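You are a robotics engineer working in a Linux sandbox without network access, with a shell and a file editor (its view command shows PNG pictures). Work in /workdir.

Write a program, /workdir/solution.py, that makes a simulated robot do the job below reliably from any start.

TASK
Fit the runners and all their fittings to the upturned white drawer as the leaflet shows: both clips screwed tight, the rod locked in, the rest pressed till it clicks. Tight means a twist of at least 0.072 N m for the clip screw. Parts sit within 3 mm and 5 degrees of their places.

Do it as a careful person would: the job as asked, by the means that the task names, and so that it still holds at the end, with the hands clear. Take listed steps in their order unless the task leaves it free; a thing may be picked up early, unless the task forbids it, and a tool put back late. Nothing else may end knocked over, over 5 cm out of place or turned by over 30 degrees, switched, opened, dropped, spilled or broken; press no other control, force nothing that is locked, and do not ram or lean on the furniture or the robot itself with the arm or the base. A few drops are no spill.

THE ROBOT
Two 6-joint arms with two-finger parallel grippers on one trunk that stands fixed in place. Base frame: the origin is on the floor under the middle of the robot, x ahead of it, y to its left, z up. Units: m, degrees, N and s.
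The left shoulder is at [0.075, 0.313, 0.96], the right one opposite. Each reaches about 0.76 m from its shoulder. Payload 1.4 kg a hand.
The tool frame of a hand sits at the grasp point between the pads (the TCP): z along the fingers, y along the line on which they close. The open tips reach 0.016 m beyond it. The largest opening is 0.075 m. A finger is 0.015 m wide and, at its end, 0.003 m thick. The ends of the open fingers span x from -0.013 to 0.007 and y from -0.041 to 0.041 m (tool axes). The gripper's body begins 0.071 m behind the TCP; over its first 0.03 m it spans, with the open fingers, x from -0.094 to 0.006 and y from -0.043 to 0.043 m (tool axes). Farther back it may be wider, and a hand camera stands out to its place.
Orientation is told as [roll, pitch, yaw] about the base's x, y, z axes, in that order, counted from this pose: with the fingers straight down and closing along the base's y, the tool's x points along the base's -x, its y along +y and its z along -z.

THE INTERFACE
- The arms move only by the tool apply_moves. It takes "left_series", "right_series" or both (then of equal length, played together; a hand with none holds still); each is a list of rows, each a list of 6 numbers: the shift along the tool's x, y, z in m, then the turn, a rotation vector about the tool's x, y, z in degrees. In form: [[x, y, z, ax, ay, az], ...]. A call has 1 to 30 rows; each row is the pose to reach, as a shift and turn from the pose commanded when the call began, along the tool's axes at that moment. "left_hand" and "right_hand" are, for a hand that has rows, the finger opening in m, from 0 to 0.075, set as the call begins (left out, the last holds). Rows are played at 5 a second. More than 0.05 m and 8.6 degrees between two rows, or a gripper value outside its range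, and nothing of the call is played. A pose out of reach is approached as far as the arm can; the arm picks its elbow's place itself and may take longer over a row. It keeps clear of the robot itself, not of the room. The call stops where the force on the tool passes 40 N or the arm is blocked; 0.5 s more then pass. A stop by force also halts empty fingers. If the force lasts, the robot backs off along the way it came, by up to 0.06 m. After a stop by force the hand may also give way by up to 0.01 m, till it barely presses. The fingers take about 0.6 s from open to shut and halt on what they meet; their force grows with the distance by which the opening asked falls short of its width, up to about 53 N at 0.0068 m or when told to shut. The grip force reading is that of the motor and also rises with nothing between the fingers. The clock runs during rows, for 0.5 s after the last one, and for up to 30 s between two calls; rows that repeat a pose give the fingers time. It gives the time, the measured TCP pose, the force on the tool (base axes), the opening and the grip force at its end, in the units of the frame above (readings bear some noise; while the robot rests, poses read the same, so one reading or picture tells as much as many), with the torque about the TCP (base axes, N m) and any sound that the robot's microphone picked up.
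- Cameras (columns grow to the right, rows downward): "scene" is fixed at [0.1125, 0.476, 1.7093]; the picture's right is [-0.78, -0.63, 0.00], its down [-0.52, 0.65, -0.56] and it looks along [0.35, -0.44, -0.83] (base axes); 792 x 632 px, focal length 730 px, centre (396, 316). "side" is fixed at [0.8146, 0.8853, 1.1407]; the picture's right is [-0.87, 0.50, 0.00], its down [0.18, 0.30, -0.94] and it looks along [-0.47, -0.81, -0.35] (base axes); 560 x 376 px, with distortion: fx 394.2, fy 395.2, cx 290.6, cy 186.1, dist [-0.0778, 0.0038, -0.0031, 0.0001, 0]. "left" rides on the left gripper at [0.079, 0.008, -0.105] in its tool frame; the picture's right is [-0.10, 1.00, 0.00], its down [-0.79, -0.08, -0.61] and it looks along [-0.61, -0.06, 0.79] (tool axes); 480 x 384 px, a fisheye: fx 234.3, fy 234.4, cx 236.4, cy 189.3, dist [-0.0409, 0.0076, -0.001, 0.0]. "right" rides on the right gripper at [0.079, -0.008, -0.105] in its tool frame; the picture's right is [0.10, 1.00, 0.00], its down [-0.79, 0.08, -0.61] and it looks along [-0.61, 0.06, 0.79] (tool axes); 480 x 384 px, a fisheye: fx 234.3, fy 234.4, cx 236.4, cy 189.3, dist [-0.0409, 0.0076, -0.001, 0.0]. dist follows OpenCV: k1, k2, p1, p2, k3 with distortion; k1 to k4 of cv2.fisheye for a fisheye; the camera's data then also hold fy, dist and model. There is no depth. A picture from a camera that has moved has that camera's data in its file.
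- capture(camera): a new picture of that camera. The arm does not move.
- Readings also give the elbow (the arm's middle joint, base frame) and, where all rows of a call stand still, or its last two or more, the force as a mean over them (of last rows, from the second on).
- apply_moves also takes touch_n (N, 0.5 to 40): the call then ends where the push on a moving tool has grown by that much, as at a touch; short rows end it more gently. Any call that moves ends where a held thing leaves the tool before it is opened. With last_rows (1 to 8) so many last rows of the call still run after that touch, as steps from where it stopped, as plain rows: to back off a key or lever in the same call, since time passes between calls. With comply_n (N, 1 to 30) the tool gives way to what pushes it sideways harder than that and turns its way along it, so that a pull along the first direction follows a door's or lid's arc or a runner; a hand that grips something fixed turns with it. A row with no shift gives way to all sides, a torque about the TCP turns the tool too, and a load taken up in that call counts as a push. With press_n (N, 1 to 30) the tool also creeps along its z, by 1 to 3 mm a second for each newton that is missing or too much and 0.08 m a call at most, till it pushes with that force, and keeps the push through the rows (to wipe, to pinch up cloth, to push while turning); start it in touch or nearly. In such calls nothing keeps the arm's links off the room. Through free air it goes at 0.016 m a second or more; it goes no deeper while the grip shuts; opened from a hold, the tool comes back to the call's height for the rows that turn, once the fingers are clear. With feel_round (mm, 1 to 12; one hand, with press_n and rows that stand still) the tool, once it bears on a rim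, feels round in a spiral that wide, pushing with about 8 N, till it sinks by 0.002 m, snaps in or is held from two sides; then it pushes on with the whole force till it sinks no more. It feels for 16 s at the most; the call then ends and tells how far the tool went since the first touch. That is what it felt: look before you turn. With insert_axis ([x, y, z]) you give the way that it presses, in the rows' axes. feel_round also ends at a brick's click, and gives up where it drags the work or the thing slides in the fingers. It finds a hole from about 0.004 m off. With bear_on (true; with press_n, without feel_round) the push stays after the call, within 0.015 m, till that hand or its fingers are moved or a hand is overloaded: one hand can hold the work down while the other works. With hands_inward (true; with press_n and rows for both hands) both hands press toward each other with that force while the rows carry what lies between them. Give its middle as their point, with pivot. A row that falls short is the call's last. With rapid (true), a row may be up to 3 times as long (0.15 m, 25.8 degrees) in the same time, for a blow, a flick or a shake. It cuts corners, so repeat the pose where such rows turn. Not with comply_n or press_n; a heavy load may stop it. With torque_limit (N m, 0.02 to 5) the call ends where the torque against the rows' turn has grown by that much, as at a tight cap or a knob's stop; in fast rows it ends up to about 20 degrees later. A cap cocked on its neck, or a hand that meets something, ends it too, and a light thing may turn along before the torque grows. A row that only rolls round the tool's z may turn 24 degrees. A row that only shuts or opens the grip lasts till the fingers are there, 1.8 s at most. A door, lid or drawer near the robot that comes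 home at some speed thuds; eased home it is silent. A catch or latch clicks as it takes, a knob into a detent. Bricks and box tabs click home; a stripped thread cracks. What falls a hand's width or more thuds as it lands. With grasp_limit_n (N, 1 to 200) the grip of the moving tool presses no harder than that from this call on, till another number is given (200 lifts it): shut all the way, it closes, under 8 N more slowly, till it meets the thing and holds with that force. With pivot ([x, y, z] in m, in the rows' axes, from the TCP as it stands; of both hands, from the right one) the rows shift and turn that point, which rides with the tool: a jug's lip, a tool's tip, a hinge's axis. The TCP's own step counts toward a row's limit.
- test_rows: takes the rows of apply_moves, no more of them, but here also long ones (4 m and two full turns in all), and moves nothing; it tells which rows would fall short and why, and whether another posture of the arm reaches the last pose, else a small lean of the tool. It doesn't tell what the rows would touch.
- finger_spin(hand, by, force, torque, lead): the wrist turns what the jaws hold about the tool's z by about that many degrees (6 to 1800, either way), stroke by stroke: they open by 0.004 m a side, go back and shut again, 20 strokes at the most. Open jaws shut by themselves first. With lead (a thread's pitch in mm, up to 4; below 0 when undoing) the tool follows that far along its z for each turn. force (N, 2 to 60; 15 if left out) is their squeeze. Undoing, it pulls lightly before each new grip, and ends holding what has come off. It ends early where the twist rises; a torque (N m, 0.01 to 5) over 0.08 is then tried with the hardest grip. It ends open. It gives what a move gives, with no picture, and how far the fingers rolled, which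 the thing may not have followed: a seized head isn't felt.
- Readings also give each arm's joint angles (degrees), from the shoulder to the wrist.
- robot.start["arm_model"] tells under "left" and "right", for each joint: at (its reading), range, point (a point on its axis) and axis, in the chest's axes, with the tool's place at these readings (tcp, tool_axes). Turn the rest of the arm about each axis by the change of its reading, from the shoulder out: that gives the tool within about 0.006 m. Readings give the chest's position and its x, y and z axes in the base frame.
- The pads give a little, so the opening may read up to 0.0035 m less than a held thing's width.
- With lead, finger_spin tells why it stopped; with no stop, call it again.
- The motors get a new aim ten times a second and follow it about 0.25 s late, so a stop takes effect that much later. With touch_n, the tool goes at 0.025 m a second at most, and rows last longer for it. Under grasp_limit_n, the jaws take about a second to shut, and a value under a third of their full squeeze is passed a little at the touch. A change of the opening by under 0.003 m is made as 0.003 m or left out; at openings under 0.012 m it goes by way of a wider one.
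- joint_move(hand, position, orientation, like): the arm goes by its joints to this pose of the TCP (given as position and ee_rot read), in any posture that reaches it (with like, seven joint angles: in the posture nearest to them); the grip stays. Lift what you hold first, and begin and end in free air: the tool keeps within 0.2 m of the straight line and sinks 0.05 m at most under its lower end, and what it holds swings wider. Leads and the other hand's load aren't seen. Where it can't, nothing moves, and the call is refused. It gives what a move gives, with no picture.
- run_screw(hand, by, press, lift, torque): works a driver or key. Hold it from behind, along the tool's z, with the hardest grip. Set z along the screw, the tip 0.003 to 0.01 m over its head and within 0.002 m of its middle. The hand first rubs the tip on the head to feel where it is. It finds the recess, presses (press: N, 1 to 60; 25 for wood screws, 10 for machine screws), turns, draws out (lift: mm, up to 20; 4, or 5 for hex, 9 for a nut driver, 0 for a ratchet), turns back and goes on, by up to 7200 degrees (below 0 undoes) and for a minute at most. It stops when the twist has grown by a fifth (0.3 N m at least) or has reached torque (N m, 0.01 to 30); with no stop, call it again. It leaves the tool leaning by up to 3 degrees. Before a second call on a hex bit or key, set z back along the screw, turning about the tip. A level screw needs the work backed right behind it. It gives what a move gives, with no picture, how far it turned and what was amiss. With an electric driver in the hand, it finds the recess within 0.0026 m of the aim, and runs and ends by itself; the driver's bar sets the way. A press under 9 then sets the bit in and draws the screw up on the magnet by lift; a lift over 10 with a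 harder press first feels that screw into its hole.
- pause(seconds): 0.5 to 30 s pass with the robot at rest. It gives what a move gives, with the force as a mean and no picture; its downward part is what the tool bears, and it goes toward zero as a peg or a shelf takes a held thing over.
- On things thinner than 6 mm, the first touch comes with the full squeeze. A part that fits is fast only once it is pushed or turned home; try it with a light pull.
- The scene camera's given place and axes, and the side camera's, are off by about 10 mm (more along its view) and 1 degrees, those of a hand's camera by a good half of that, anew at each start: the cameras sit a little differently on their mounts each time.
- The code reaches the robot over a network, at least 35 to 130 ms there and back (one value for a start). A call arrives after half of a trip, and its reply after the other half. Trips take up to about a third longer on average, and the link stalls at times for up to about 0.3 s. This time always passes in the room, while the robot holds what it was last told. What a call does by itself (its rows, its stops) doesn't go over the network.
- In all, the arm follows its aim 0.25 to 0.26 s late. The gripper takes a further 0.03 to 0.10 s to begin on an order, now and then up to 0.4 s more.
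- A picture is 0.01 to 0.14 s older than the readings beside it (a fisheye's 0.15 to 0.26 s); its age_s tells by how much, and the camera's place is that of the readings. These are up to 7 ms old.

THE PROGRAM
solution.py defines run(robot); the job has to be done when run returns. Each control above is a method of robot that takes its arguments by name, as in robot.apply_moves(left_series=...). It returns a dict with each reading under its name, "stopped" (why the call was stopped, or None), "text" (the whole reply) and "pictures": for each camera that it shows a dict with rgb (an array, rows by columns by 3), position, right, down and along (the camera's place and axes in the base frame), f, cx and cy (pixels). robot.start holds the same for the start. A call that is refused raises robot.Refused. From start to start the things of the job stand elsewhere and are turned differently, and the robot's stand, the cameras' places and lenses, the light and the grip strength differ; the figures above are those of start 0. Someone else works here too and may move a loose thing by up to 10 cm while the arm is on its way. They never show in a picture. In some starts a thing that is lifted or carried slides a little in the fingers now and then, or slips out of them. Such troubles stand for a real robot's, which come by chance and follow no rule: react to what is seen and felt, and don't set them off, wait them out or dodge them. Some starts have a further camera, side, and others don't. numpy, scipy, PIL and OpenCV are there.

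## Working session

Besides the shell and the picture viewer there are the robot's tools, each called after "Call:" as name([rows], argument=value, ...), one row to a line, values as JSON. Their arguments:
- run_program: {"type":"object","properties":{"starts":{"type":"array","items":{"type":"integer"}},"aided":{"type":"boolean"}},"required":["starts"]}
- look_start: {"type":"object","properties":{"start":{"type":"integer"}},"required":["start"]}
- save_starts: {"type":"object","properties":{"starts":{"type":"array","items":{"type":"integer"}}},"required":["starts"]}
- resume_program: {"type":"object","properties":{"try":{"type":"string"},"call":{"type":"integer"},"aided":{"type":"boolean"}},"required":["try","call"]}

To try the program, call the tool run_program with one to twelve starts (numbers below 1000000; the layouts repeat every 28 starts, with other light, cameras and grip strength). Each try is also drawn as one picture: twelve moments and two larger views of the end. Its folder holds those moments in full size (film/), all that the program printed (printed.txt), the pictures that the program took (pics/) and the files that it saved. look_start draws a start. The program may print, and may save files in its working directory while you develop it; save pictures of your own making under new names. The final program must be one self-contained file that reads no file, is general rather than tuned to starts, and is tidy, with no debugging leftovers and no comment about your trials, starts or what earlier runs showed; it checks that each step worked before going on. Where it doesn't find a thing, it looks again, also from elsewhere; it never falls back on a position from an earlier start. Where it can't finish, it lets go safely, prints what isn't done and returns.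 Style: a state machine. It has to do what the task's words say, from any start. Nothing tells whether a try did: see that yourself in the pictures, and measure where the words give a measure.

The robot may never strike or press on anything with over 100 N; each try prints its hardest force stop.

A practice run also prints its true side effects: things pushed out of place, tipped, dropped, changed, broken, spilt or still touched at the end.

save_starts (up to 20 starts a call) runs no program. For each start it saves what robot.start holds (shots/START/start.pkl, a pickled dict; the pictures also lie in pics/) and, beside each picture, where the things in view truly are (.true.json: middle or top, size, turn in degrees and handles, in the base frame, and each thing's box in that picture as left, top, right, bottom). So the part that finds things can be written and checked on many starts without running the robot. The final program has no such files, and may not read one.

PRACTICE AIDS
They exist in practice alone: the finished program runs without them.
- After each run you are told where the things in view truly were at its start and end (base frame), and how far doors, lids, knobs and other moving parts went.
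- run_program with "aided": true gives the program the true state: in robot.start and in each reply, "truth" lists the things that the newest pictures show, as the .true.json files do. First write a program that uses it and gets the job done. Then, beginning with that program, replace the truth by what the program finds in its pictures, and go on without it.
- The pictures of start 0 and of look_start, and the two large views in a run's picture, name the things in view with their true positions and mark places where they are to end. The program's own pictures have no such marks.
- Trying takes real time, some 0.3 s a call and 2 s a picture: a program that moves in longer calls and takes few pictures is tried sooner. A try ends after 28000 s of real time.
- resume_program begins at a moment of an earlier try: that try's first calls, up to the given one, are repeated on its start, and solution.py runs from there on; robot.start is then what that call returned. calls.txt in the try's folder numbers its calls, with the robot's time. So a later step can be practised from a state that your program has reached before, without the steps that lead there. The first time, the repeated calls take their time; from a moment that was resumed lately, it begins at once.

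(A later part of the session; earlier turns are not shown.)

```bash
cd /workdir; cat src/c_vision.py src/d_models.py
```

```text
# ---------------------------------------------------------------- pictures and edge fitting

class View:
    """A picture with its lens and the camera's pose T; own holds the bodies that ride with the camera."""

    def __init__(self, picture):
        self.rgb = np.asarray(picture['rgb'], np.float32)
        self.height, self.width = self.rgb.shape[:2]
        self.focal = vec(picture['f'], picture.get('fy', picture['f']))
        self.middle = vec(picture['cx'], picture['cy'])
        self.model = picture.get('model', 'pinhole')
        self.dist = np.asarray(picture.get('dist', np.zeros(5)), float)
        axes = np.array([picture[k] for k in ('right', 'down', 'along')], float).T
        self.T = pose(Rotation.from_matrix(axes).as_matrix(), picture['position'])
        self.own, self.others = [], []
        self.gain = np.ones(3, np.float32)
        self._slopes = {}

    def slopes(self, sigma):
        if sigma not in self._slopes:
            soft = cv2.GaussianBlur(self.rgb, (0, 0), sigma)
            self._slopes[sigma] = [cv2.Scharr(soft, -1, dx, 1 - dx, scale=1 / 32) for dx in (1, 0)]
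        return self._slopes[sigma]

    def _bent(self, a):
        k, a2 = self.dist, a * a
        return a * (1 + a2 * (k[0] + a2 * (k[1] + a2 * (k[2] + a2 * k[3]))))

    def _distort(self, u):
        k1, k2, p1, p2, k3 = self.dist
        x, y = u[:, 0], u[:, 1]
        r2 = np.minimum(x * x + y * y, 2.0)
        s = 1 + r2 * (k1 + r2 * (k2 + r2 * k3))
        return np.c_[x * s + 2 * p1 * x * y + p2 * (r2 + 2 * x * x), y * s + p1 * (r2 + 2 * y * y) + 2 * p2 * x * y]

    def project(self, points):
        c = (np.atleast_2d(points) - self.T[:3, 3]) @ self.T[:3, :3]
        if self.model == 'fisheye':
            r = np.maximum(np.hypot(c[:, 0], c[:, 1]), 1e-9)
            u = c[:, :2] * (self._bent(np.minimum(np.arctan2(r, c[:, 2]), 1.8)) / r)[:, None]
        else:
            u = self._distort(c[:, :2] / np.maximum(c[:, 2:], 1e-4))
        return u * self.focal + self.middle

    def rays(self, pixels):
        u = (np.atleast_2d(pixels) - self.middle) / self.focal
        if self.model == 'fisheye':
            r = np.maximum(np.hypot(u[:, 0], u[:, 1]), 1e-9)
            a = r.copy()
            for _ in range(6):
                a += r - self._bent(a)
            c = np.c_[u * (np.sin(a) / r)[:, None], np.cos(a)]
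        else:
            v = u.copy()
            for _ in range(6):
                v += u - self._distort(v)
            c = np.c_[v, np.ones(len(v))]
            c /= np.linalg.norm(c, axis=1, keepdims=True)
        return c @ self.T[:3, :3].T

    def inside(self, pixels, margin=3):
        x, y = pixels[:, 0], pixels[:, 1]
        ok = (x > margin) & (y > margin) & (x < self.width - 1 - margin) & (y < self.height - 1 - margin)
        if self.model == 'fisheye':
            ok &= np.hypot(x - self.middle[0], y - self.middle[1]) < 1.05 * self.focal[0] - margin
        return ok

    def riders(self):
        return [b.moved(self.T) for b in self.own] + self.others

    def sample(self, image, pixels, how=cv2.INTER_LINEAR):
        p = np.asarray(pixels, np.float32)
        return cv2.remap(image, p[..., 0], p[..., 1], how, borderMode=cv2.BORDER_REPLICATE)


def shade(paint, normal):
    """The colour that a face of this paint and facing is expected to show."""
    return COLOURS[paint] * (0.68 + 0.32 * normal[:, 2:3]).astype(np.float32)


class Edges:
    """The edge points of the moving bodies that a view should show, with the colours on both sides."""

    def __init__(self, view, moving, fixed, most=900):
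        eye = view.T[:3, 3]
        points, tangents, ids = [], [], []
        for b, body in enumerate(moving):
            s, R = body.shape, body.T[:3, :3]
            to_eye = (eye - body.T[:3, 3]) @ R - s.points
            f1, f2 = (to_eye * s.n1).sum(1) > 0, (to_eye * s.n2).sum(1) > 0
            keep = np.flatnonzero((f1 != f2) | (f1 & s.crease))
            points.append(apply(body.T, s.points[keep]))
            tangents.append(s.tangents[keep] @ R.T)
            ids.append(np.c_[np.full(len(keep), b), s.owner[keep], keep])
        P, tangent, ids = np.vstack(points), np.vstack(tangents), np.vstack(ids)
        px, dist = view.project(P), np.linalg.norm(P - eye, axis=1)
        along = view.project(P + 1e-4 * tangent) - px
        length = np.linalg.norm(along, axis=1)
        keep = np.flatnonzero(view.inside(px) & (length > 0.2e-4 * view.focal[0] / dist))
        cell = np.c_[px[keep] // 2, np.arctan2(along[keep, 1], along[keep, 0]) % math.pi // 0.8, dist[keep] // 0.004]
        keep = keep[np.unique(cell @ [1, 1e3, 1e6, 1e7], return_index=True)[1]]
        if len(keep) > 2 * most:
            keep = np.random.default_rng(0).choice(keep, 2 * most, replace=False)
        P, tangent, ids, px, dist = P[keep], tangent[keep], ids[keep], px[keep], dist[keep]
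        normal = np.c_[-along[keep, 1], along[keep, 0]] / length[keep, None]
        offsets = vec(-0.35, 0.35, -2.2, 2.2)
        rays = view.rays((px[None] + offsets[:, None, None] * normal[None]).reshape(-1, 2))
        met = cast(eye, rays, list(moving) + list(fixed))
        depth, which, part, paint = (m.reshape(4, -1) for m in met[:4])
        facing = met[4].reshape(4, -1, 3)
        slack = 0.0003 + 2.0 * dist / view.focal[0]
        mine = (which[:2] == ids[:, 0]) & (part[:2] == ids[:, 1]) & (np.abs(depth[:2] - dist) < slack)
        seen = mine.any(0) & (depth[:2] > dist - slack).all(0)
        dull = (paint == PAINT['hand']) | (paint == PAINT['black'])
        alike = lambda i, j: (paint[i] == paint[j]) & ((facing[i] * facing[j]).sum(1) > 0.8) | dull[i] & dull[j]
        keep = np.flatnonzero(seen & ~alike(2, 3) & ~(alike(0, 1) & (alike(0, 2) | alike(1, 3))))
        self.view, self.P, self.tangent, self.ids = view, P[keep], tangent[keep], ids[keep]
        self.paints = paint[2:, keep]
        self.colours = [shade(paint[i, keep], facing[i, keep]) * view.gain for i in (2, 3)]
        step = self.colours[1] - self.colours[0]
        size = np.linalg.norm(step, axis=1)
        self.signed = (size > 0.22 * np.linalg.norm(self.colours[0] + self.colours[1], axis=1) / 2) \
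            & ((self.paints > 0).all(0) | (self.paints == PAINT['hand']).any(0))
        self.step = np.where(self.signed[:, None], step / np.maximum(size, 1e-6)[:, None], 0.577).astype(np.float32)
        self.crease = self.paints[0] == self.paints[1]
        self.clean = ((paint[0] == paint[2]) & (paint[1] == paint[3]))[keep]
        self.weight = np.where(self.clean, 1.0, 0.3) * np.where(self.crease, 0.5, 1.0)

    def __len__(self):
        return len(self.P)

    def place(self, M):
        P = apply(M, self.P)
        px = self.view.project(P)
        along = self.view.project(P + 1e-4 * self.tangent @ M[:3, :3].T) - px
        along /= np.maximum(np.linalg.norm(along, axis=1, keepdims=True), 1e-9)
        return P, px, np.c_[-along[:, 1], along[:, 0]]

    def response(self, pixels, normal, sigma):
        """How strongly the picture shows each expected edge at these pixels (points by places)."""
        gx, gy = (self.view.sample(g, pixels) for g in self.view.slopes(sigma))
        n = normal.astype(np.float32)[:, None, None, :]
        across, along = gx * n[..., 0] + gy * n[..., 1], gy * n[..., 0] - gx * n[..., 1]
        size = np.sqrt((across * across).sum(2))
        signed = (across * self.step[:, None]).sum(2)
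        value = np.where(self.signed[:, None], size * np.clip(2.5 * signed / (size + 1e-6) + 0.25, 0, 1), size)
        return value, np.maximum(value - np.sqrt((along * along).sum(2)), 0)

    def search(self, M, reach):
        """The nearest convincing edge across each point: its pixel, normal and weight."""
        _, px, normal = self.place(M)
        s = np.arange(-math.ceil(reach) - 1, math.ceil(reach) + 1.1, 0.5)
        value, pure = self.response(px[:, None] + s[None, :, None] * normal[:, None], normal, 0.7)
        mid = value[:, 2:-2]
        peak = (mid >= value[:, 1:-3]) & (mid > value[:, 3:-1])
        merit = pure[:, 2:-2] ** 2 / (pure[:, 2:-2] ** 2 + (4.0 * self.view.gain.mean()) ** 2)
        rank = peak * merit * (1 + 0.02 * np.minimum(mid, 25)) * np.exp(-0.5 * (s[2:-2] / (0.7 * reach)) ** 2)
        best, i = rank.argmax(1), np.arange(len(px))
        a, b, c = value[i, best], value[i, best + 2], value[i, best + 4]
        offset = s[best + 2] + np.clip(0.5 * (a - c) / np.minimum(a - 2 * b + c, -1e-6), -0.5, 0.5)
        found = px + offset[:, None] * normal
        return found, normal, merit[i, best] * peak[i, best] * self.view.inside(found, 2)

    def linear(self, M, found, normal, centre):
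        """Misses in pixels, and their change with a shift and a turn about centre."""
        P = apply(M, self.P)
        px = self.view.project(P)
        G = np.stack([((self.view.project(P + 1e-5 * e) - px) * normal).sum(1) for e in np.eye(3)], 1) / 1e-5
        return ((found - px) * normal).sum(1), np.hstack([G, np.cross(P - centre, G)])


def nudge(x, centre):
    R = exp3(x[3:])
    return pose(R, centre + x[:3] - R @ centre)


def offset_of(M, centre):
    return np.r_[apply(M, centre) - centre, log3(M[:3, :3])]


def stiffness(shift, degrees, R=np.eye(3)):
    """A prior's information matrix from its spreads along and about the axes of R."""
    spread = np.r_[np.broadcast_to(shift, 3), np.radians(np.broadcast_to(degrees, 3))]
    B = np.kron(np.eye(2), R)
    return B @ np.diag(spread ** -2.0) @ B.T


class Fit:
    """The rigid motion M that lays the moving bodies' edges on those of the pictures."""

    def __init__(self, views, moving, fixed, centre, prior, start=None, reaches=(6, 4, 2.5, 1.5), most=900):
        M = np.eye(4) if start is None else start
        self.M, self.score, self.count, self.covariance = M, 0.0, 0, np.linalg.inv(prior)
        sets, basis = [], None
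        for reach in reaches:
            if basis is None or self._drift(sets, M @ inv(basis)) > 1.0:
                now, basis = [b.moved(M) for b in moving], M
                sets = [e for e in (Edges(v, now, fixed + v.riders(), most) for v in views) if len(e) > 3]
            if not sets:
                return
            found = [e.search(M @ inv(basis), reach) for e in sets]
            for width in (0.5 * reach, 0.3 * reach, 0.25 * reach):
                H, g = prior.copy(), -prior @ offset_of(M, centre)
                pivot, misses = apply(M, centre), []
                for e, (px, normal, merit) in zip(sets, found):
                    miss, J = e.linear(M @ inv(basis), px, normal, pivot)
                    w = merit * e.weight / (1 + (miss / max(width, 0.5)) ** 2) ** 2
                    w = w / (0.35 ** 2 * (2 + len(e) / 40))
                    H += J.T @ (J * w[:, None])
                    g += J.T @ (w * miss)
                    misses.append(miss)
                M = nudge(np.linalg.solve(H, g), pivot) @ M
        self.M, self.sets, self.covariance = M, sets, np.linalg.inv(H)
        self.agree = [f[2] * np.exp(-0.5 * (miss / 0.7) ** 2) for f, miss in zip(found, misses)]
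        self.count = sum(len(e) for e in sets)
        self.score = float(sum(a @ e.weight for a, e in zip(self.agree, sets)) / sum(e.weight.sum() for e in sets))

    @staticmethod
    def _drift(sets, M):
        return max(np.abs(e.view.project(apply(M, e.P)) - e.view.project(e.P)).max() for e in sets)


def best_swings(view, moving, fixed, reach, rolls=(0,), keep=1):
    """Turns of the bodies about the camera that best lay their edges on the picture's, found by trying."""
    edges = Edges(view, moving, fixed + view.riders(), 250)
    if len(edges) < 8:
        return [np.eye(4)]
    s = np.arange(-reach, reach + 0.1, 2.0) / view.focal[0]
    grid = np.array([[a, b, math.radians(r)] for r in rolls for a in s for b in s])
    _, px, normal = edges.place(np.eye(4))
    eye, axes = view.T[:3, 3], view.T[:3, :3]
    flow = np.stack([(edges.place(nudge(np.r_[0, 0, 0, 0.01 * axes[:, k]], eye))[1] - px) / 0.01 for k in range(3)], 1)
    pure = edges.response(px[:, None] + grid @ flow, normal, 1.4)[1]
    total = edges.weight @ (pure ** 2 / (pure ** 2 + (4.0 * view.gain.mean()) ** 2))
    swings = []
    for _ in range(keep):
        best = grid[total.argmax()]
        swings.append(nudge(np.r_[0, 0, 0, axes @ best], eye))
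        total[np.abs(grid - best)[:, :2].max(1) < 5 / view.focal[0]] = -1
    return swings


# ---------------------------------------------------------------- the job's things, in mm
# The board frame has its origin on the table under the middle of the board, with x away from the robot.
# A part's frame has its origin on the face that bears when the part is home, with z up and x as the board's.

TABLE_HEIGHT = 0.72
BOARD_TOP, FLOOR_TOP = 18, 85
CLIP_AT, RUNNER_AT = vec(-88, 72, FLOOR_TOP), vec(5, 114, FLOOR_TOP)
CLIP_TOP, RUNNER_TOP = CLIP_AT + vec(0, 0, 12), RUNNER_AT + vec(0, 0, 22)
CLIP_PEGS, RUNNER_PEGS = [(-4, -17), (-18, 18)], [(-85, 4), (75, 4)]


def clip_solids(side):
    return [box('black', -11, 26, -26, 26, 0, 12), box('black', -26, -11, -9, 26, 0, 12),
            round_hole('deep', -12, 0, 2.4, 12), round_hole('deep', 12, 12, 3.1, 12),
            slot_hole('deep', 14, -14, 14.8, 5.7, 12)] + [peg('black', x, y, 2.8, -6, 0, sides=12) for x, y in CLIP_PEGS]


def screw_solids(side):
    return [lathe('steel', 0, 0, [(4.5, 0), (4.5, 3), (3.6, 4)], sides=16), peg('steel', 0, 0, 2, -18, 0, sides=12)]


def wheel_solids(side):
    return [peg('grey', 0, 0, 10.8, 0, 9.8), peg('grey', 0, 0, 2.8, -7, 0, sides=12)]


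def lever_solids(side):
    return [soft_box('red', -21, 21, -7, 7, 0, 9.7, 1.2), soft_box('red', 13, 21, -7, 7, 6, 17.6, 1.2),
            box('red', -6, 8, -2.5, 2.5, -7, 0)]


def runner_solids(side):
    holes = [round_hole('deep', -100, 0, 3.2, 21.8), slot_hole('deep', 0, 0, 30.8, 5.8, 21.8),
             slot_hole('deep', 94, 0, 14.6, 5.8, 21.8)]
    lugs = [box('steel', x - 15, x + 15, 11, 13, 21.8, 37.5) for x in (-59, 59)]
    return [box('steel', -117, 117, -13, 13, 0, 21.8)] + holes + lugs \
        + [peg('steel', x, y, 2.8, -6, 0, sides=12) for x, y in RUNNER_PEGS]


def damper_solids(side):
    return [soft_box('blue', -26, 26, -8, 8, 0, 15.7, 1.5), box('blue', -21, 9, -2.5, 2.5, -6, 0),
            peg('steel', 0, 8, 1.7, -42, -26, 0, 10), box('ivory', -47, -42, -4.8, 4.8, 2.5, 13.5)]


def buffer_solids(side):
    return [lathe('black', 0, 0, [(7.8, 0), (7.8, 11), (7, 13), (5, 14)]), peg('black', 0, 0, 2.8, -7, 0, sides=12)]


def bearing_solids(side):
    paint = 'ivory' if side > 0 else 'black'
    return [box(paint, -13.8, -4.6, -10.8, 10.8, 0, 21.6), box(paint, 4.6, 13.8, -10.8, 10.8, 0, 21.6),
            box(paint, -4.6, 4.6, -10.8, 10.8, 0, 7.5), box(paint, -7, 7, -2.5, 2.5, -6, 0)]


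def rod_solids(side):
    return [peg('steel', 0, 0, 4.1, -124, 124, 0, 12)] + [peg('grey', 0, 0, 9.6, x - 4, x + 4, 0, 16) for x in (-97, 97)]


def lock_solids(side):
    return [soft_box('orange', -14, 14, -11, 11, 0, 8.6, 1), box('orange', -4, 4, -10, 10, -5, 0)]


class Kind:
    """A kind of part, as it lies on the left side: its places, what it goes into and how deep."""

    def __init__(self, name, solids, slot, seat, host, depth, folds):
        self.name, self.solids, self.slot, self.seat = name, solids, slot, seat
        self.host, self.depth, self.folds = host, depth * MM, folds


ROUND = 0
KINDS = {k.name: k for k in (
    Kind('clip', clip_solids, vec(-115, 285, BOARD_TOP), CLIP_AT, 'drawer', 6, 1),
    Kind('screw', screw_solids, vec(-135, 345, BOARD_TOP + 8), CLIP_TOP + vec(-12, 0, 0), 'clip', 18, ROUND),
    Kind('wheel', wheel_solids, vec(-80, 345, BOARD_TOP), CLIP_TOP + vec(12, 12, 0), 'clip', 7, ROUND),
    Kind('lever', lever_solids, vec(-31, 285, BOARD_TOP), CLIP_TOP + vec(13, -14, 0), 'clip', 7, 1),
    Kind('runner', runner_solids, vec(0, 212, BOARD_TOP), RUNNER_AT, 'drawer', 6, 1),
    Kind('damper', damper_solids, vec(76, 275, BOARD_TOP), RUNNER_TOP + vec(6, 0, 0), 'runner', 6, 1),
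    Kind('buffer', buffer_solids, vec(-25, 345, BOARD_TOP), RUNNER_TOP + vec(-100, 0, 0), 'runner', 7, ROUND),
    Kind('bearing', bearing_solids, vec(40, 330, BOARD_TOP), RUNNER_TOP + vec(94, 0, 0), 'runner', 6, 2),
    Kind('rod', rod_solids, vec(0, 395, 36), RUNNER_TOP * vec(1, 0, 1) + vec(94, 0, 12), 'bearing', 14, 2),
    Kind('lock', lock_solids, vec(105, 330, BOARD_TOP), RUNNER_TOP + vec(94, 0, 22), 'bearing', 5, 2))}


def both_sides(solids):
    return solids + mirrored(solids, -1)


def table_solids():
    return [box('table', -208, 520, -605, 590, -30, 0)]


def board_solids():
    top = BOARD_TOP
    stops = [box('block', 96, 137.5, 140.5, 152.5, top, 29.5), box('block', -132, -102, 155.7, 167.7, top, 29.5),
             box('block', -145.5, -133.7, 130, 167.7, top, 29.5)]
    slots = [slot_hole('pit', 105, 330, 8.6, 20, top), slot_hole('pit', -30, 285, 14.8, 5.8, top),
             slot_hole('pit', 70, 275, 30.8, 5.8, top), slot_hole('pit', 40, 330, 14.8, 5.8, top),
             round_hole('pit', -80, 345, 3.1, top), round_hole('pit', -25, 345, 3.1, top), round_hole('pit', -135, 345, 2.3, top)]
    slots += [round_hole('pit', x - 115, y + 285, 3.1, top) for x, y in CLIP_PEGS]
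    slots += [round_hole('pit', x, y + 212, 3.1, top) for x, y in RUNNER_PEGS]
    cradle = [box('block', x - 5, x + 5, 395 + a, 395 + b, top, 37.5) for x in (-60, 60) for a, b in ((4.6, 10), (-10, -4.6))]
    return [box('board', -175, 175, -430, 430, 0, top)] + both_sides(stops + slots) + cradle


def driver_solids():
    y, z = -395, 33
    rails = [box('block', -105, 100, y + a, y + a + 5, BOARD_TOP, 25) for a in (-23, 18)]
    return rails + [peg('yellow', y, z, 15, -108, -92, 0, 12), lathe('black', y, z, [(17, -92), (17, -55), (13, -25)], 0, 12),
                    peg('yellow', y, z, 13, -25, -2, 0, 12), peg('steel', y, z, 3, -2, 100, 0, 8)]


def drawer_solids():
    holes = [round_hole('bore', *(CLIP_AT[:2] + at), 3.1, FLOOR_TOP) for at in CLIP_PEGS]
    holes += [round_hole('bore', *(RUNNER_AT[:2] + at), 3.1, FLOOR_TOP) for at in RUNNER_PEGS]
    half = [box('white', -115, 125, 127.8, 140, BOARD_TOP, 98), round_hole('bore', -100, 72, 2.3, FLOOR_TOP)] + holes
    return [box('white', -115, 125, -127.8, 127.8, BOARD_TOP, FLOOR_TOP), box('white', 112.6, 125, -96.2, 96.2, FLOOR_TOP, 98),
            box('walnut', -132.8, -114.9, -154.8, 154.8, BOARD_TOP, 110)] + both_sides(half)


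# ---------------------------------------------------------------- the gripper, in mm and in its tool frame

FINGER = [(9.6, 6.6, -3.9, 0, 0, 2.5, 3.4), (8, 6.4, -5.6, 0, 0, 3.1, 3.8), (-4, 6.7, -16.3, 0.6, -0.1, 5, 5.7),
          (-18, 7, -29, 1.5, 0.8, 7.4, 8.2), (-34, 7.3, -43, 2.7, 1.7, 13.9, 14.9), (-48, 7.1, -58.5, 3.4, 3.3, 20, 20.6),
          (-62, 9.4, -95, 5.6, 4.7, 22.8, 25.7), (-71, 3.9, -92.8, 7.5, 8.9, 25, 23.5)]
TIP, WIDEST = 11.3 * MM, 0.075


def finger_solids():
    """A finger whose pad lies in the plane y = 0."""
    rings = [[[near, a, z], [far, b, z], [near, c, z], [far, d, z]] for z, near, far, a, b, c, d in FINGER]
    return [('hand', np.array(upper + lower, float)) for upper, lower in zip(rings, rings[1:])]


def palm_solids():
    return [box('hand', -84, -2, -39, 39, -91.5, -76.7), peg('hand', -44, 0, 28.4, -165, -91.5, sides=12)]


class Gripper:
    """The bodies of a hand and the place where its camera is meant to sit."""

    def __init__(self, hand):
        self.side = side = SIGN[hand]
        slide = lambda x0, x1: [box('hand', x0, x1, -35, 20, -77, -70.6)]
        self.fingers = [Shape(mirrored(finger_solids() + slide(-41.7, 5.7), side), 2),
                        Shape(mirrored(finger_solids() + slide(-93.7, -46.3), -side), 2)]
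        self.palm = Shape(palm_solids(), 3)
        along = unit(vec(-0.6085, -0.06 * side, 0.7914))
        right = unit(np.cross(along, EZ))
        self.camera = pose(np.c_[right, np.cross(along, right), along], (0.0794, 0.0078 * side, -0.1047))

    def bodies(self, opening, T=np.eye(4)):
        half = self.side * opening / 2
        return [Body(self.fingers[0], T @ pose(None, (0, half, 0))), Body(self.fingers[1], T @ pose(None, (0, -half, 0))),
                Body(self.palm, T)]
```

```bash
cd /workdir; cat src/e_arm.py src/f_scene.py
```

```text
# ---------------------------------------------------------------- one arm

PLAY = np.radians([0.35, 1.2, 0.9, 0.7, 0.55, 0.6])
SPRING = vec(80, 80, 80, 10, 10, 10)
SHAKE = PLAY * vec(1, -1, 1, -1, 1, 1)


class Calibration:
    """Learns how far the true tool pose, in the board frame, lies from the one that is read."""

    SPREAD = np.r_[[0.015] * 3, np.radians([1.0] * 3), np.radians([0.6, 1.0, 1.0, 3.5, 2.0, 1.5]), [0.003, 0.003, 0.005],
                   np.radians([1.0] * 3), np.radians([0.08] * 6), np.radians([1.5, 1.5, 4.0, 2.0])]
    USUAL = np.r_[np.zeros(7), np.radians([0.0] * 5), 0, 0, 0.004, np.zeros(3),
                  np.radians([0.22, 0.08, 0.03, 0.08, 0.13, 0.08, 2.0, -1.0, 5.0, 2.5])]
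    LOCAL = np.r_[[0.0006] * 3, np.radians([0.12] * 3)]

    def __init__(self, hand, board):
        self.hand, self.board, self.pivot = hand, board, vec(0.4, 0.2 * SIGN[hand], 0.8)
        self.x = np.r_[self.USUAL, np.zeros(6)]
        self.P = np.diag(np.r_[self.SPREAD, self.LOCAL] ** 2)
        self.last = None

    def _kept(self, q):
        return 0.0 if self.last is None else math.exp(-norm(q - self.last) / 0.5)

    def _features(self, T, lag):
        q = solve(self.hand, T)[0]
        _, points, axes = chain(self.hand, q)
        J, R, none = jacobian(self.hand, q), T[:3, :3], np.zeros((3, 3))
        weight = (np.cross(apply(T, vec(-0.03, 0, -0.1)) - points, -EZ) * axes).sum(1)
        lever = np.cross(np.eye(3), T[:3, 3] - self.pivot).T
        return q, np.hstack([np.r_[np.eye(3), none], np.r_[lever, np.eye(3)], J, np.r_[R, none], np.r_[none, R],
                             J * np.tanh(lag / PLAY), (J * weight)[:, 1:5]])

    def error(self, T, lag=np.zeros(6)):
        q, F = self._features(T, lag)
        return F @ self.x[:-6] + self._kept(q) * self.x[-6:]

    def doubt(self, T):
        q, F = self._features(T, np.zeros(6))
        return F @ self.P[:-6, :-6] @ F.T + np.diag(self.LOCAL ** 2)

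    def true(self, read, lag=np.zeros(6)):
        e = self.error(read, lag)
        return inv(self.board) @ pose(exp3(e[3:]) @ read[:3, :3], read[:3, 3] + e[:3])

    def reading(self, T):
        """The reading at which the tool truly has the pose T."""
        goal = read = self.board @ T
        for _ in range(3):
            e = self.error(read)
            read = pose(exp3(-e[3:]) @ goal[:3, :3], goal[:3, 3] - e[:3])
        return read

    def true_many(self, path):
        """The tool's true orientations and places along a path of joint angles."""
        reads = [forward(self.hand, q) for q in path]
        marks = np.unique(np.linspace(0, len(path) - 1, 6).astype(int))
        errors = np.array([self.error(reads[i]) for i in marks])
        e = np.stack([np.interp(np.arange(len(path)), marks, column) for column in errors.T], 1)
        R, p = np.array(reads)[:, :3, :3], np.array(reads)[:, :3, 3]
        back = inv(self.board)
        return back[:3, :3] @ Rotation.from_rotvec(e[:, 3:]).as_matrix() @ R, apply(back, p + e[:, :3])

    def joints_many(self, R, p):
        """Joint angles, and their room, at which the tool truly has these many poses."""
        x = self.x
        world = inv(nudge(x[:6], self.pivot)) @ self.board
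        tool = inv(pose(exp3(x[15:18]), x[12:15]))
        R = world[:3, :3] @ R
        q, _ = solve_many(self.hand, R @ tool[:3, :3], apply(world, p) + R @ tool[:3, 3])
        R = R @ tool[:3, :3]
        mass = apply(world, p) + R @ vec(-0.03, 0, -0.1) - shoulder(self.hand)
        out = np.hypot(mass[:, 0], mass[:, 1]) - 0.02 - UPPER * np.sin(q[:, 1])
        arms = np.c_[out + UPPER * np.sin(q[:, 1]), out, out - FORE * np.sin(q[:, 1] + q[:, 2] - FORE_BEND)]
        bend = q[:, 2] - FORE_BEND
        beyond = solve_many(self.hand, R, apply(world, p) + R @ tool[:3, :3].T @ tool[:3, 3])[1]
        q = q - x[6:12]
        q[:, 1:4] -= arms * x[24:27]
        stretch = (np.degrees(np.minimum(bend, q[:, 2] - FORE_BEND)) - LEAST_BEND) / 2
        return q, np.where(bend > 0, np.minimum(np.degrees(np.minimum(q - LOW, HIGH - q).min(1)), stretch), np.minimum(beyond, -9))

    def learn(self, read, lag, T, covariance):
        q, F = self._features(read, lag)
        kept = self._kept(q)
        fade = np.r_[np.ones(len(self.x) - 6), [kept] * 6]
        self.x, self.P = self.x * fade, self.P * np.outer(fade, fade)
        self.P[-6:, -6:] += np.diag(self.LOCAL ** 2 * (1.03 - kept ** 2))
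        seen = self.board @ T
        H = np.c_[F, np.eye(6)]
        miss = np.r_[seen[:3, 3] - read[:3, 3], log3(seen[:3, :3] @ read[:3, :3].T)] - H @ self.x
        gain = self.P @ H.T @ np.linalg.inv(H @ self.P @ H.T + covariance)
        self.x, self.P, self.last = self.x + gain @ miss, self.P - gain @ H @ self.P, q


class Arm:
    """Moves one hand. Its joints are soft springs with friction, so fine moves shake them loose."""

    def __init__(self, robot, hand, board):
        self.robot, self.hand, self.side = robot, hand, SIGN[hand]
        self.gripper, self.calibration = Gripper(hand), Calibration(hand, board)
        self.mount = self.gripper.camera
        self.opening, self.heard, self.bias = WIDEST, [], np.zeros(6)
        self.take(robot.start)
        self.command = self.read

    def take(self, reply):
        self.reply, self.read = reply, read_pose(self.hand, reply)
        self.q = solve(self.hand, self.read)[0]
        if reply.get('heard'):
            self.heard.append(str(reply['heard']))
        self.width, self.squeeze = reply[self.hand + '_grip_width'], reply[self.hand + '_grasp_force']
        self.force = np.array(reply.get(self.hand + '_mean force', reply[self.hand + '_ft_force']))

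    def lag(self):
        return np.clip(self.q - solve(self.hand, self.command)[0], -2 * PLAY, 2 * PLAY)

    def pose(self):
        return self.calibration.true(self.read, self.lag())

    def joints_for(self, T):
        return solve(self.hand, self.calibration.reading(T))[0]

    def play(self, path, opening=None, **options):
        """Commands these joint angles in turn, one a row; tells whether all were played."""
        poses = []
        for q in path:
            T, before = forward(self.hand, np.clip(q, LOW + 0.02, HIGH - 0.02)), poses[-1] if poses else self.command
            shift, swing = gap(before, T)
            n = int(max(shift / 0.048, swing / 8.3)) + 1
            poses += [blend(before, T, (i + 1) / n) for i in range(n)]
        if opening is not None:
            self.opening = options[self.hand + '_hand'] = float(np.clip(opening, 0, WIDEST))
        for first in range(0, len(poses), 30):
            rows = poses[first:first + 30]
            self.take(self.robot.apply_moves(**{self.hand + '_series': rows_of(self.command, rows)}, **options))
            self.command = self.read if self.reply['stopped'] else rows[-1]
            if self.reply['stopped']:
                return False
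        return True

    def hold(self, rows=1, opening=None, **options):
        return self.play([solve(self.hand, self.command)[0]] * rows, opening, **options)

    def glide(self, goals, opening=None, rest=2, pace=1.0):
        """Goes through these joint angles, straight in joint space."""
        path, q = [], solve(self.hand, self.command)[0]
        for goal in goals:
            middle = [forward(self.hand, q + (goal - q) * s) for s in (0, 0.5, 1)]
            shift, swing = np.add(gap(*middle[:2]), gap(*middle[1:]))
            n = int(max(shift / 0.04, swing / 7.5, np.abs(goal - q).max() / 0.2) / pace) + 1
            path += [q + (goal - q) * (i + 1) / n for i in range(n)]
            q = goal
        return self.play(path + [q] * rest, opening)

    @staticmethod
    def shaken(centres, first=1.5, last=0.7):
        """Rows that swing every joint about these centres by about its friction's play."""
        sizes = np.linspace(first, last, len(centres))
        return [q + (-1) ** i * size * SHAKE for i, (q, size) in enumerate(zip(centres, sizes)) for _ in (0, 1)]

    def settle(self, T, swings=6, opening=None):
        """Comes to rest at the true pose T in free air, with no friction left in the joints."""
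        q = self.joints_for(T) - self.bias
        done = self.play(self.shaken([q] * swings) + [q], opening)
        self.bias = np.clip(self.bias + 0.4 * (self.q - q - self.bias), -0.5 * PLAY, 0.5 * PLAY)
        return done

    def pushing(self, T, force, point):
        """The command that makes the tool, held at T, push with this force through this point."""
        q = self.joints_for(T)
        return q - self.bias + jacobian(self.hand, q).T @ np.r_[force, np.cross(point - T[:3, 3], force)] / SPRING

    def view(self):
        view = View(self.robot.capture(camera=self.hand)['pictures'][self.hand])
        view.T = self.pose() @ self.mount
        view.own = self.gripper.bodies(self.width, inv(self.mount))
        return view

    def find_mount(self, picture):
        """Takes the camera's true place on the gripper from the outlines of the fingers."""
        view = View(picture)
        view.T = self.gripper.camera
        bodies = self.gripper.bodies(self.width)
        fits = [Fit([view], bodies, [], view.T[:3, 3], stiffness(0.003, 0.5), start, (10, 8, 6, 4, 2, 1.5))
                for start in best_swings(view, bodies, [], 16, keep=3)]
        self.mount = inv(max(fits, key=lambda fit: fit.score).M) @ view.T

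# ---------------------------------------------------------------- what is known of the scene

class Part:
    """One part: where it belongs, where it is (T) and in what state."""

    def __init__(self, kind, hand):
        self.kind, self.hand, self.side = kind, hand, SIGN[hand]
        self.name = kind.name if kind.name == 'rod' else f'{hand} {kind.name}'
        self.shape = Shape(mirrored(kind.solids(self.side), self.side), 3 if kind.name in ('runner', 'rod') else 1.5)
        flip = vec(1, self.side, 1) * MM
        self.slot = pose(None, kind.slot * flip)
        self.seat = pose(turn(EZ, 90) if kind.name == 'rod' else None, kind.seat * flip)
        self.T, self.state = self.slot, 'slot'

    def body(self, T=None):
        return Body(self.shape, self.T if T is None else T, self.name)


class Scene:
    def __init__(self):
        self.table = Body(Shape(table_solids(), 20), np.eye(4), 'table')
        self.board = Body(Shape(board_solids(), 4), np.eye(4), 'board')
        self.driver = Body(Shape(driver_solids(), 10), np.eye(4), 'driver')
        self.drawer = Body(Shape(drawer_solids(), 3), np.eye(4), 'drawer')
        self.parts = [Part(kind, hand) for kind in KINDS.values() for hand in SIGN if (kind.name, hand) != ('rod', 'right')]

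    def part(self, kind, hand):
        return next(p for p in self.parts if p.kind.name == kind and p.hand == hand)

    def bodies(self, *states, without=None):
        return [p.body() for p in self.parts if p.state in states and p is not without]

    def landmarks(self, without=None):
        return [self.board, self.drawer] + self.bodies('slot', 'home', without=without)

    def surroundings(self, without=None):
        return [self.table, self.driver] + self.bodies('loose', without=without)

    def locate(self, view, covariance, without=None):
        """Corrects a view's pose by the board and what is fixed on it; covariance is about the camera's place."""
        moving, fixed, eye = self.landmarks(without), self.surroundings(without), view.T[:3, 3]
        prior = np.linalg.inv(covariance)
        spread = view.focal[0] * (math.sqrt(np.trace(covariance[3:, 3:])) + math.sqrt(np.trace(covariance[:3, :3])) / 0.2)
        best = Fit([view], moving, fixed, eye, prior, None, (4, 2.5, 1.5)) if spread < 8 else None
        if best is None or best.score < 0.5:
            rolls = (-4, -2, 0, 2, 4) if spread > 12 else (0,)
            for start in best_swings(view, moving, fixed, min(max(2 * spread, 10), 36), rolls, 3):
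                fit = Fit([view], moving, fixed, eye, prior / 4, start, (10, 8, 6, 4, 2.5, 1.5))
                best = fit if best is None or fit.score > best.score else best
                if best.score > 0.6:
                    break
        return best


def about(covariance, old, new):
    """The covariance of a shift and turn about one point, told about another."""
    A = np.eye(6)
    A[:3, 3:] = np.cross(np.eye(3), new - old).T
    return A @ covariance @ A.T


def look(arm, scene, without=None):
    """A picture from the hand whose pose is found from the scene; the arm learns from it."""
    view, tool = arm.view(), arm.pose()
    eye = view.T[:3, 3]
    fit = scene.locate(view, 4 * about(arm.calibration.doubt(arm.read), tool[:3, 3], eye), without)
    view.placed = fit.score > 0.42 and fit.count > 60
    view.score = fit.score
    if view.placed:
        view.T = inv(fit.M) @ view.T
        tool = view.T @ inv(arm.mount)
        arm.calibration.learn(arm.read, arm.lag(), tool, about(fit.covariance, eye, tool[:3, 3]))
    view.tool = tool
    return view


def find_board(view, scene):
    """The board's pose in the base frame from a view that is placed in that frame, or None."""
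    bodies, eye = [scene.board, scene.drawer], view.T[:3, 3]
    middle = pose(None, (0.45, 0, TABLE_HEIGHT))
    edges = Edges(view, [b.moved(middle) for b in bodies], [scene.table.moved(middle)] + view.riders(), 150)
    if len(edges) < 20:
        return None
    reach = np.arange(-0.24, 0.241, 0.008)
    shifts = np.array([[x, y, 0] for x in reach for y in reach])
    places, totals = [], []
    for yaw in range(-18, 19, 3):
        P, _, normal = edges.place(nudge(np.r_[0, 0, 0, 0, 0, math.radians(yaw)], middle[:3, 3]))
        pixels = view.project((P[:, None] + shifts).reshape(-1, 3))
        pure = edges.response(pixels.reshape(len(P), -1, 2), normal, 2.5)[1] * view.inside(pixels).reshape(len(P), -1)
        totals.append(edges.weight @ (pure ** 2 / (pure ** 2 + 2.0 ** 2)))
        places += [pose(turn(EZ, yaw), middle[:3, 3] + shift) for shift in shifts]
    found = []
    for i in np.argsort(-np.concatenate(totals))[:200]:
        if len(found) < 4 and all(gap(places[i], T)[0] > 0.025 for _, T, _ in found):
            fit = Fit([view], [b.moved(places[i]) for b in bodies], [], places[i][:3, 3], stiffness(0.02, 2), None, (10, 8, 6, 4, 2.5, 1.5))
            found.append((fit.score * (fit.count > 150), places[i], fit.M @ places[i]))
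    score, _, T = max(found, key=lambda f: f[0])
    view.score, view.seen = score, T
    if score < 0.35:
        return None
    ray = T[:3, 3] - eye
    return pose(turn(EZ, math.degrees(math.atan2(T[1, 0], T[0, 0]))), eye + ray * (TABLE_HEIGHT - eye[2]) / ray[2])
```

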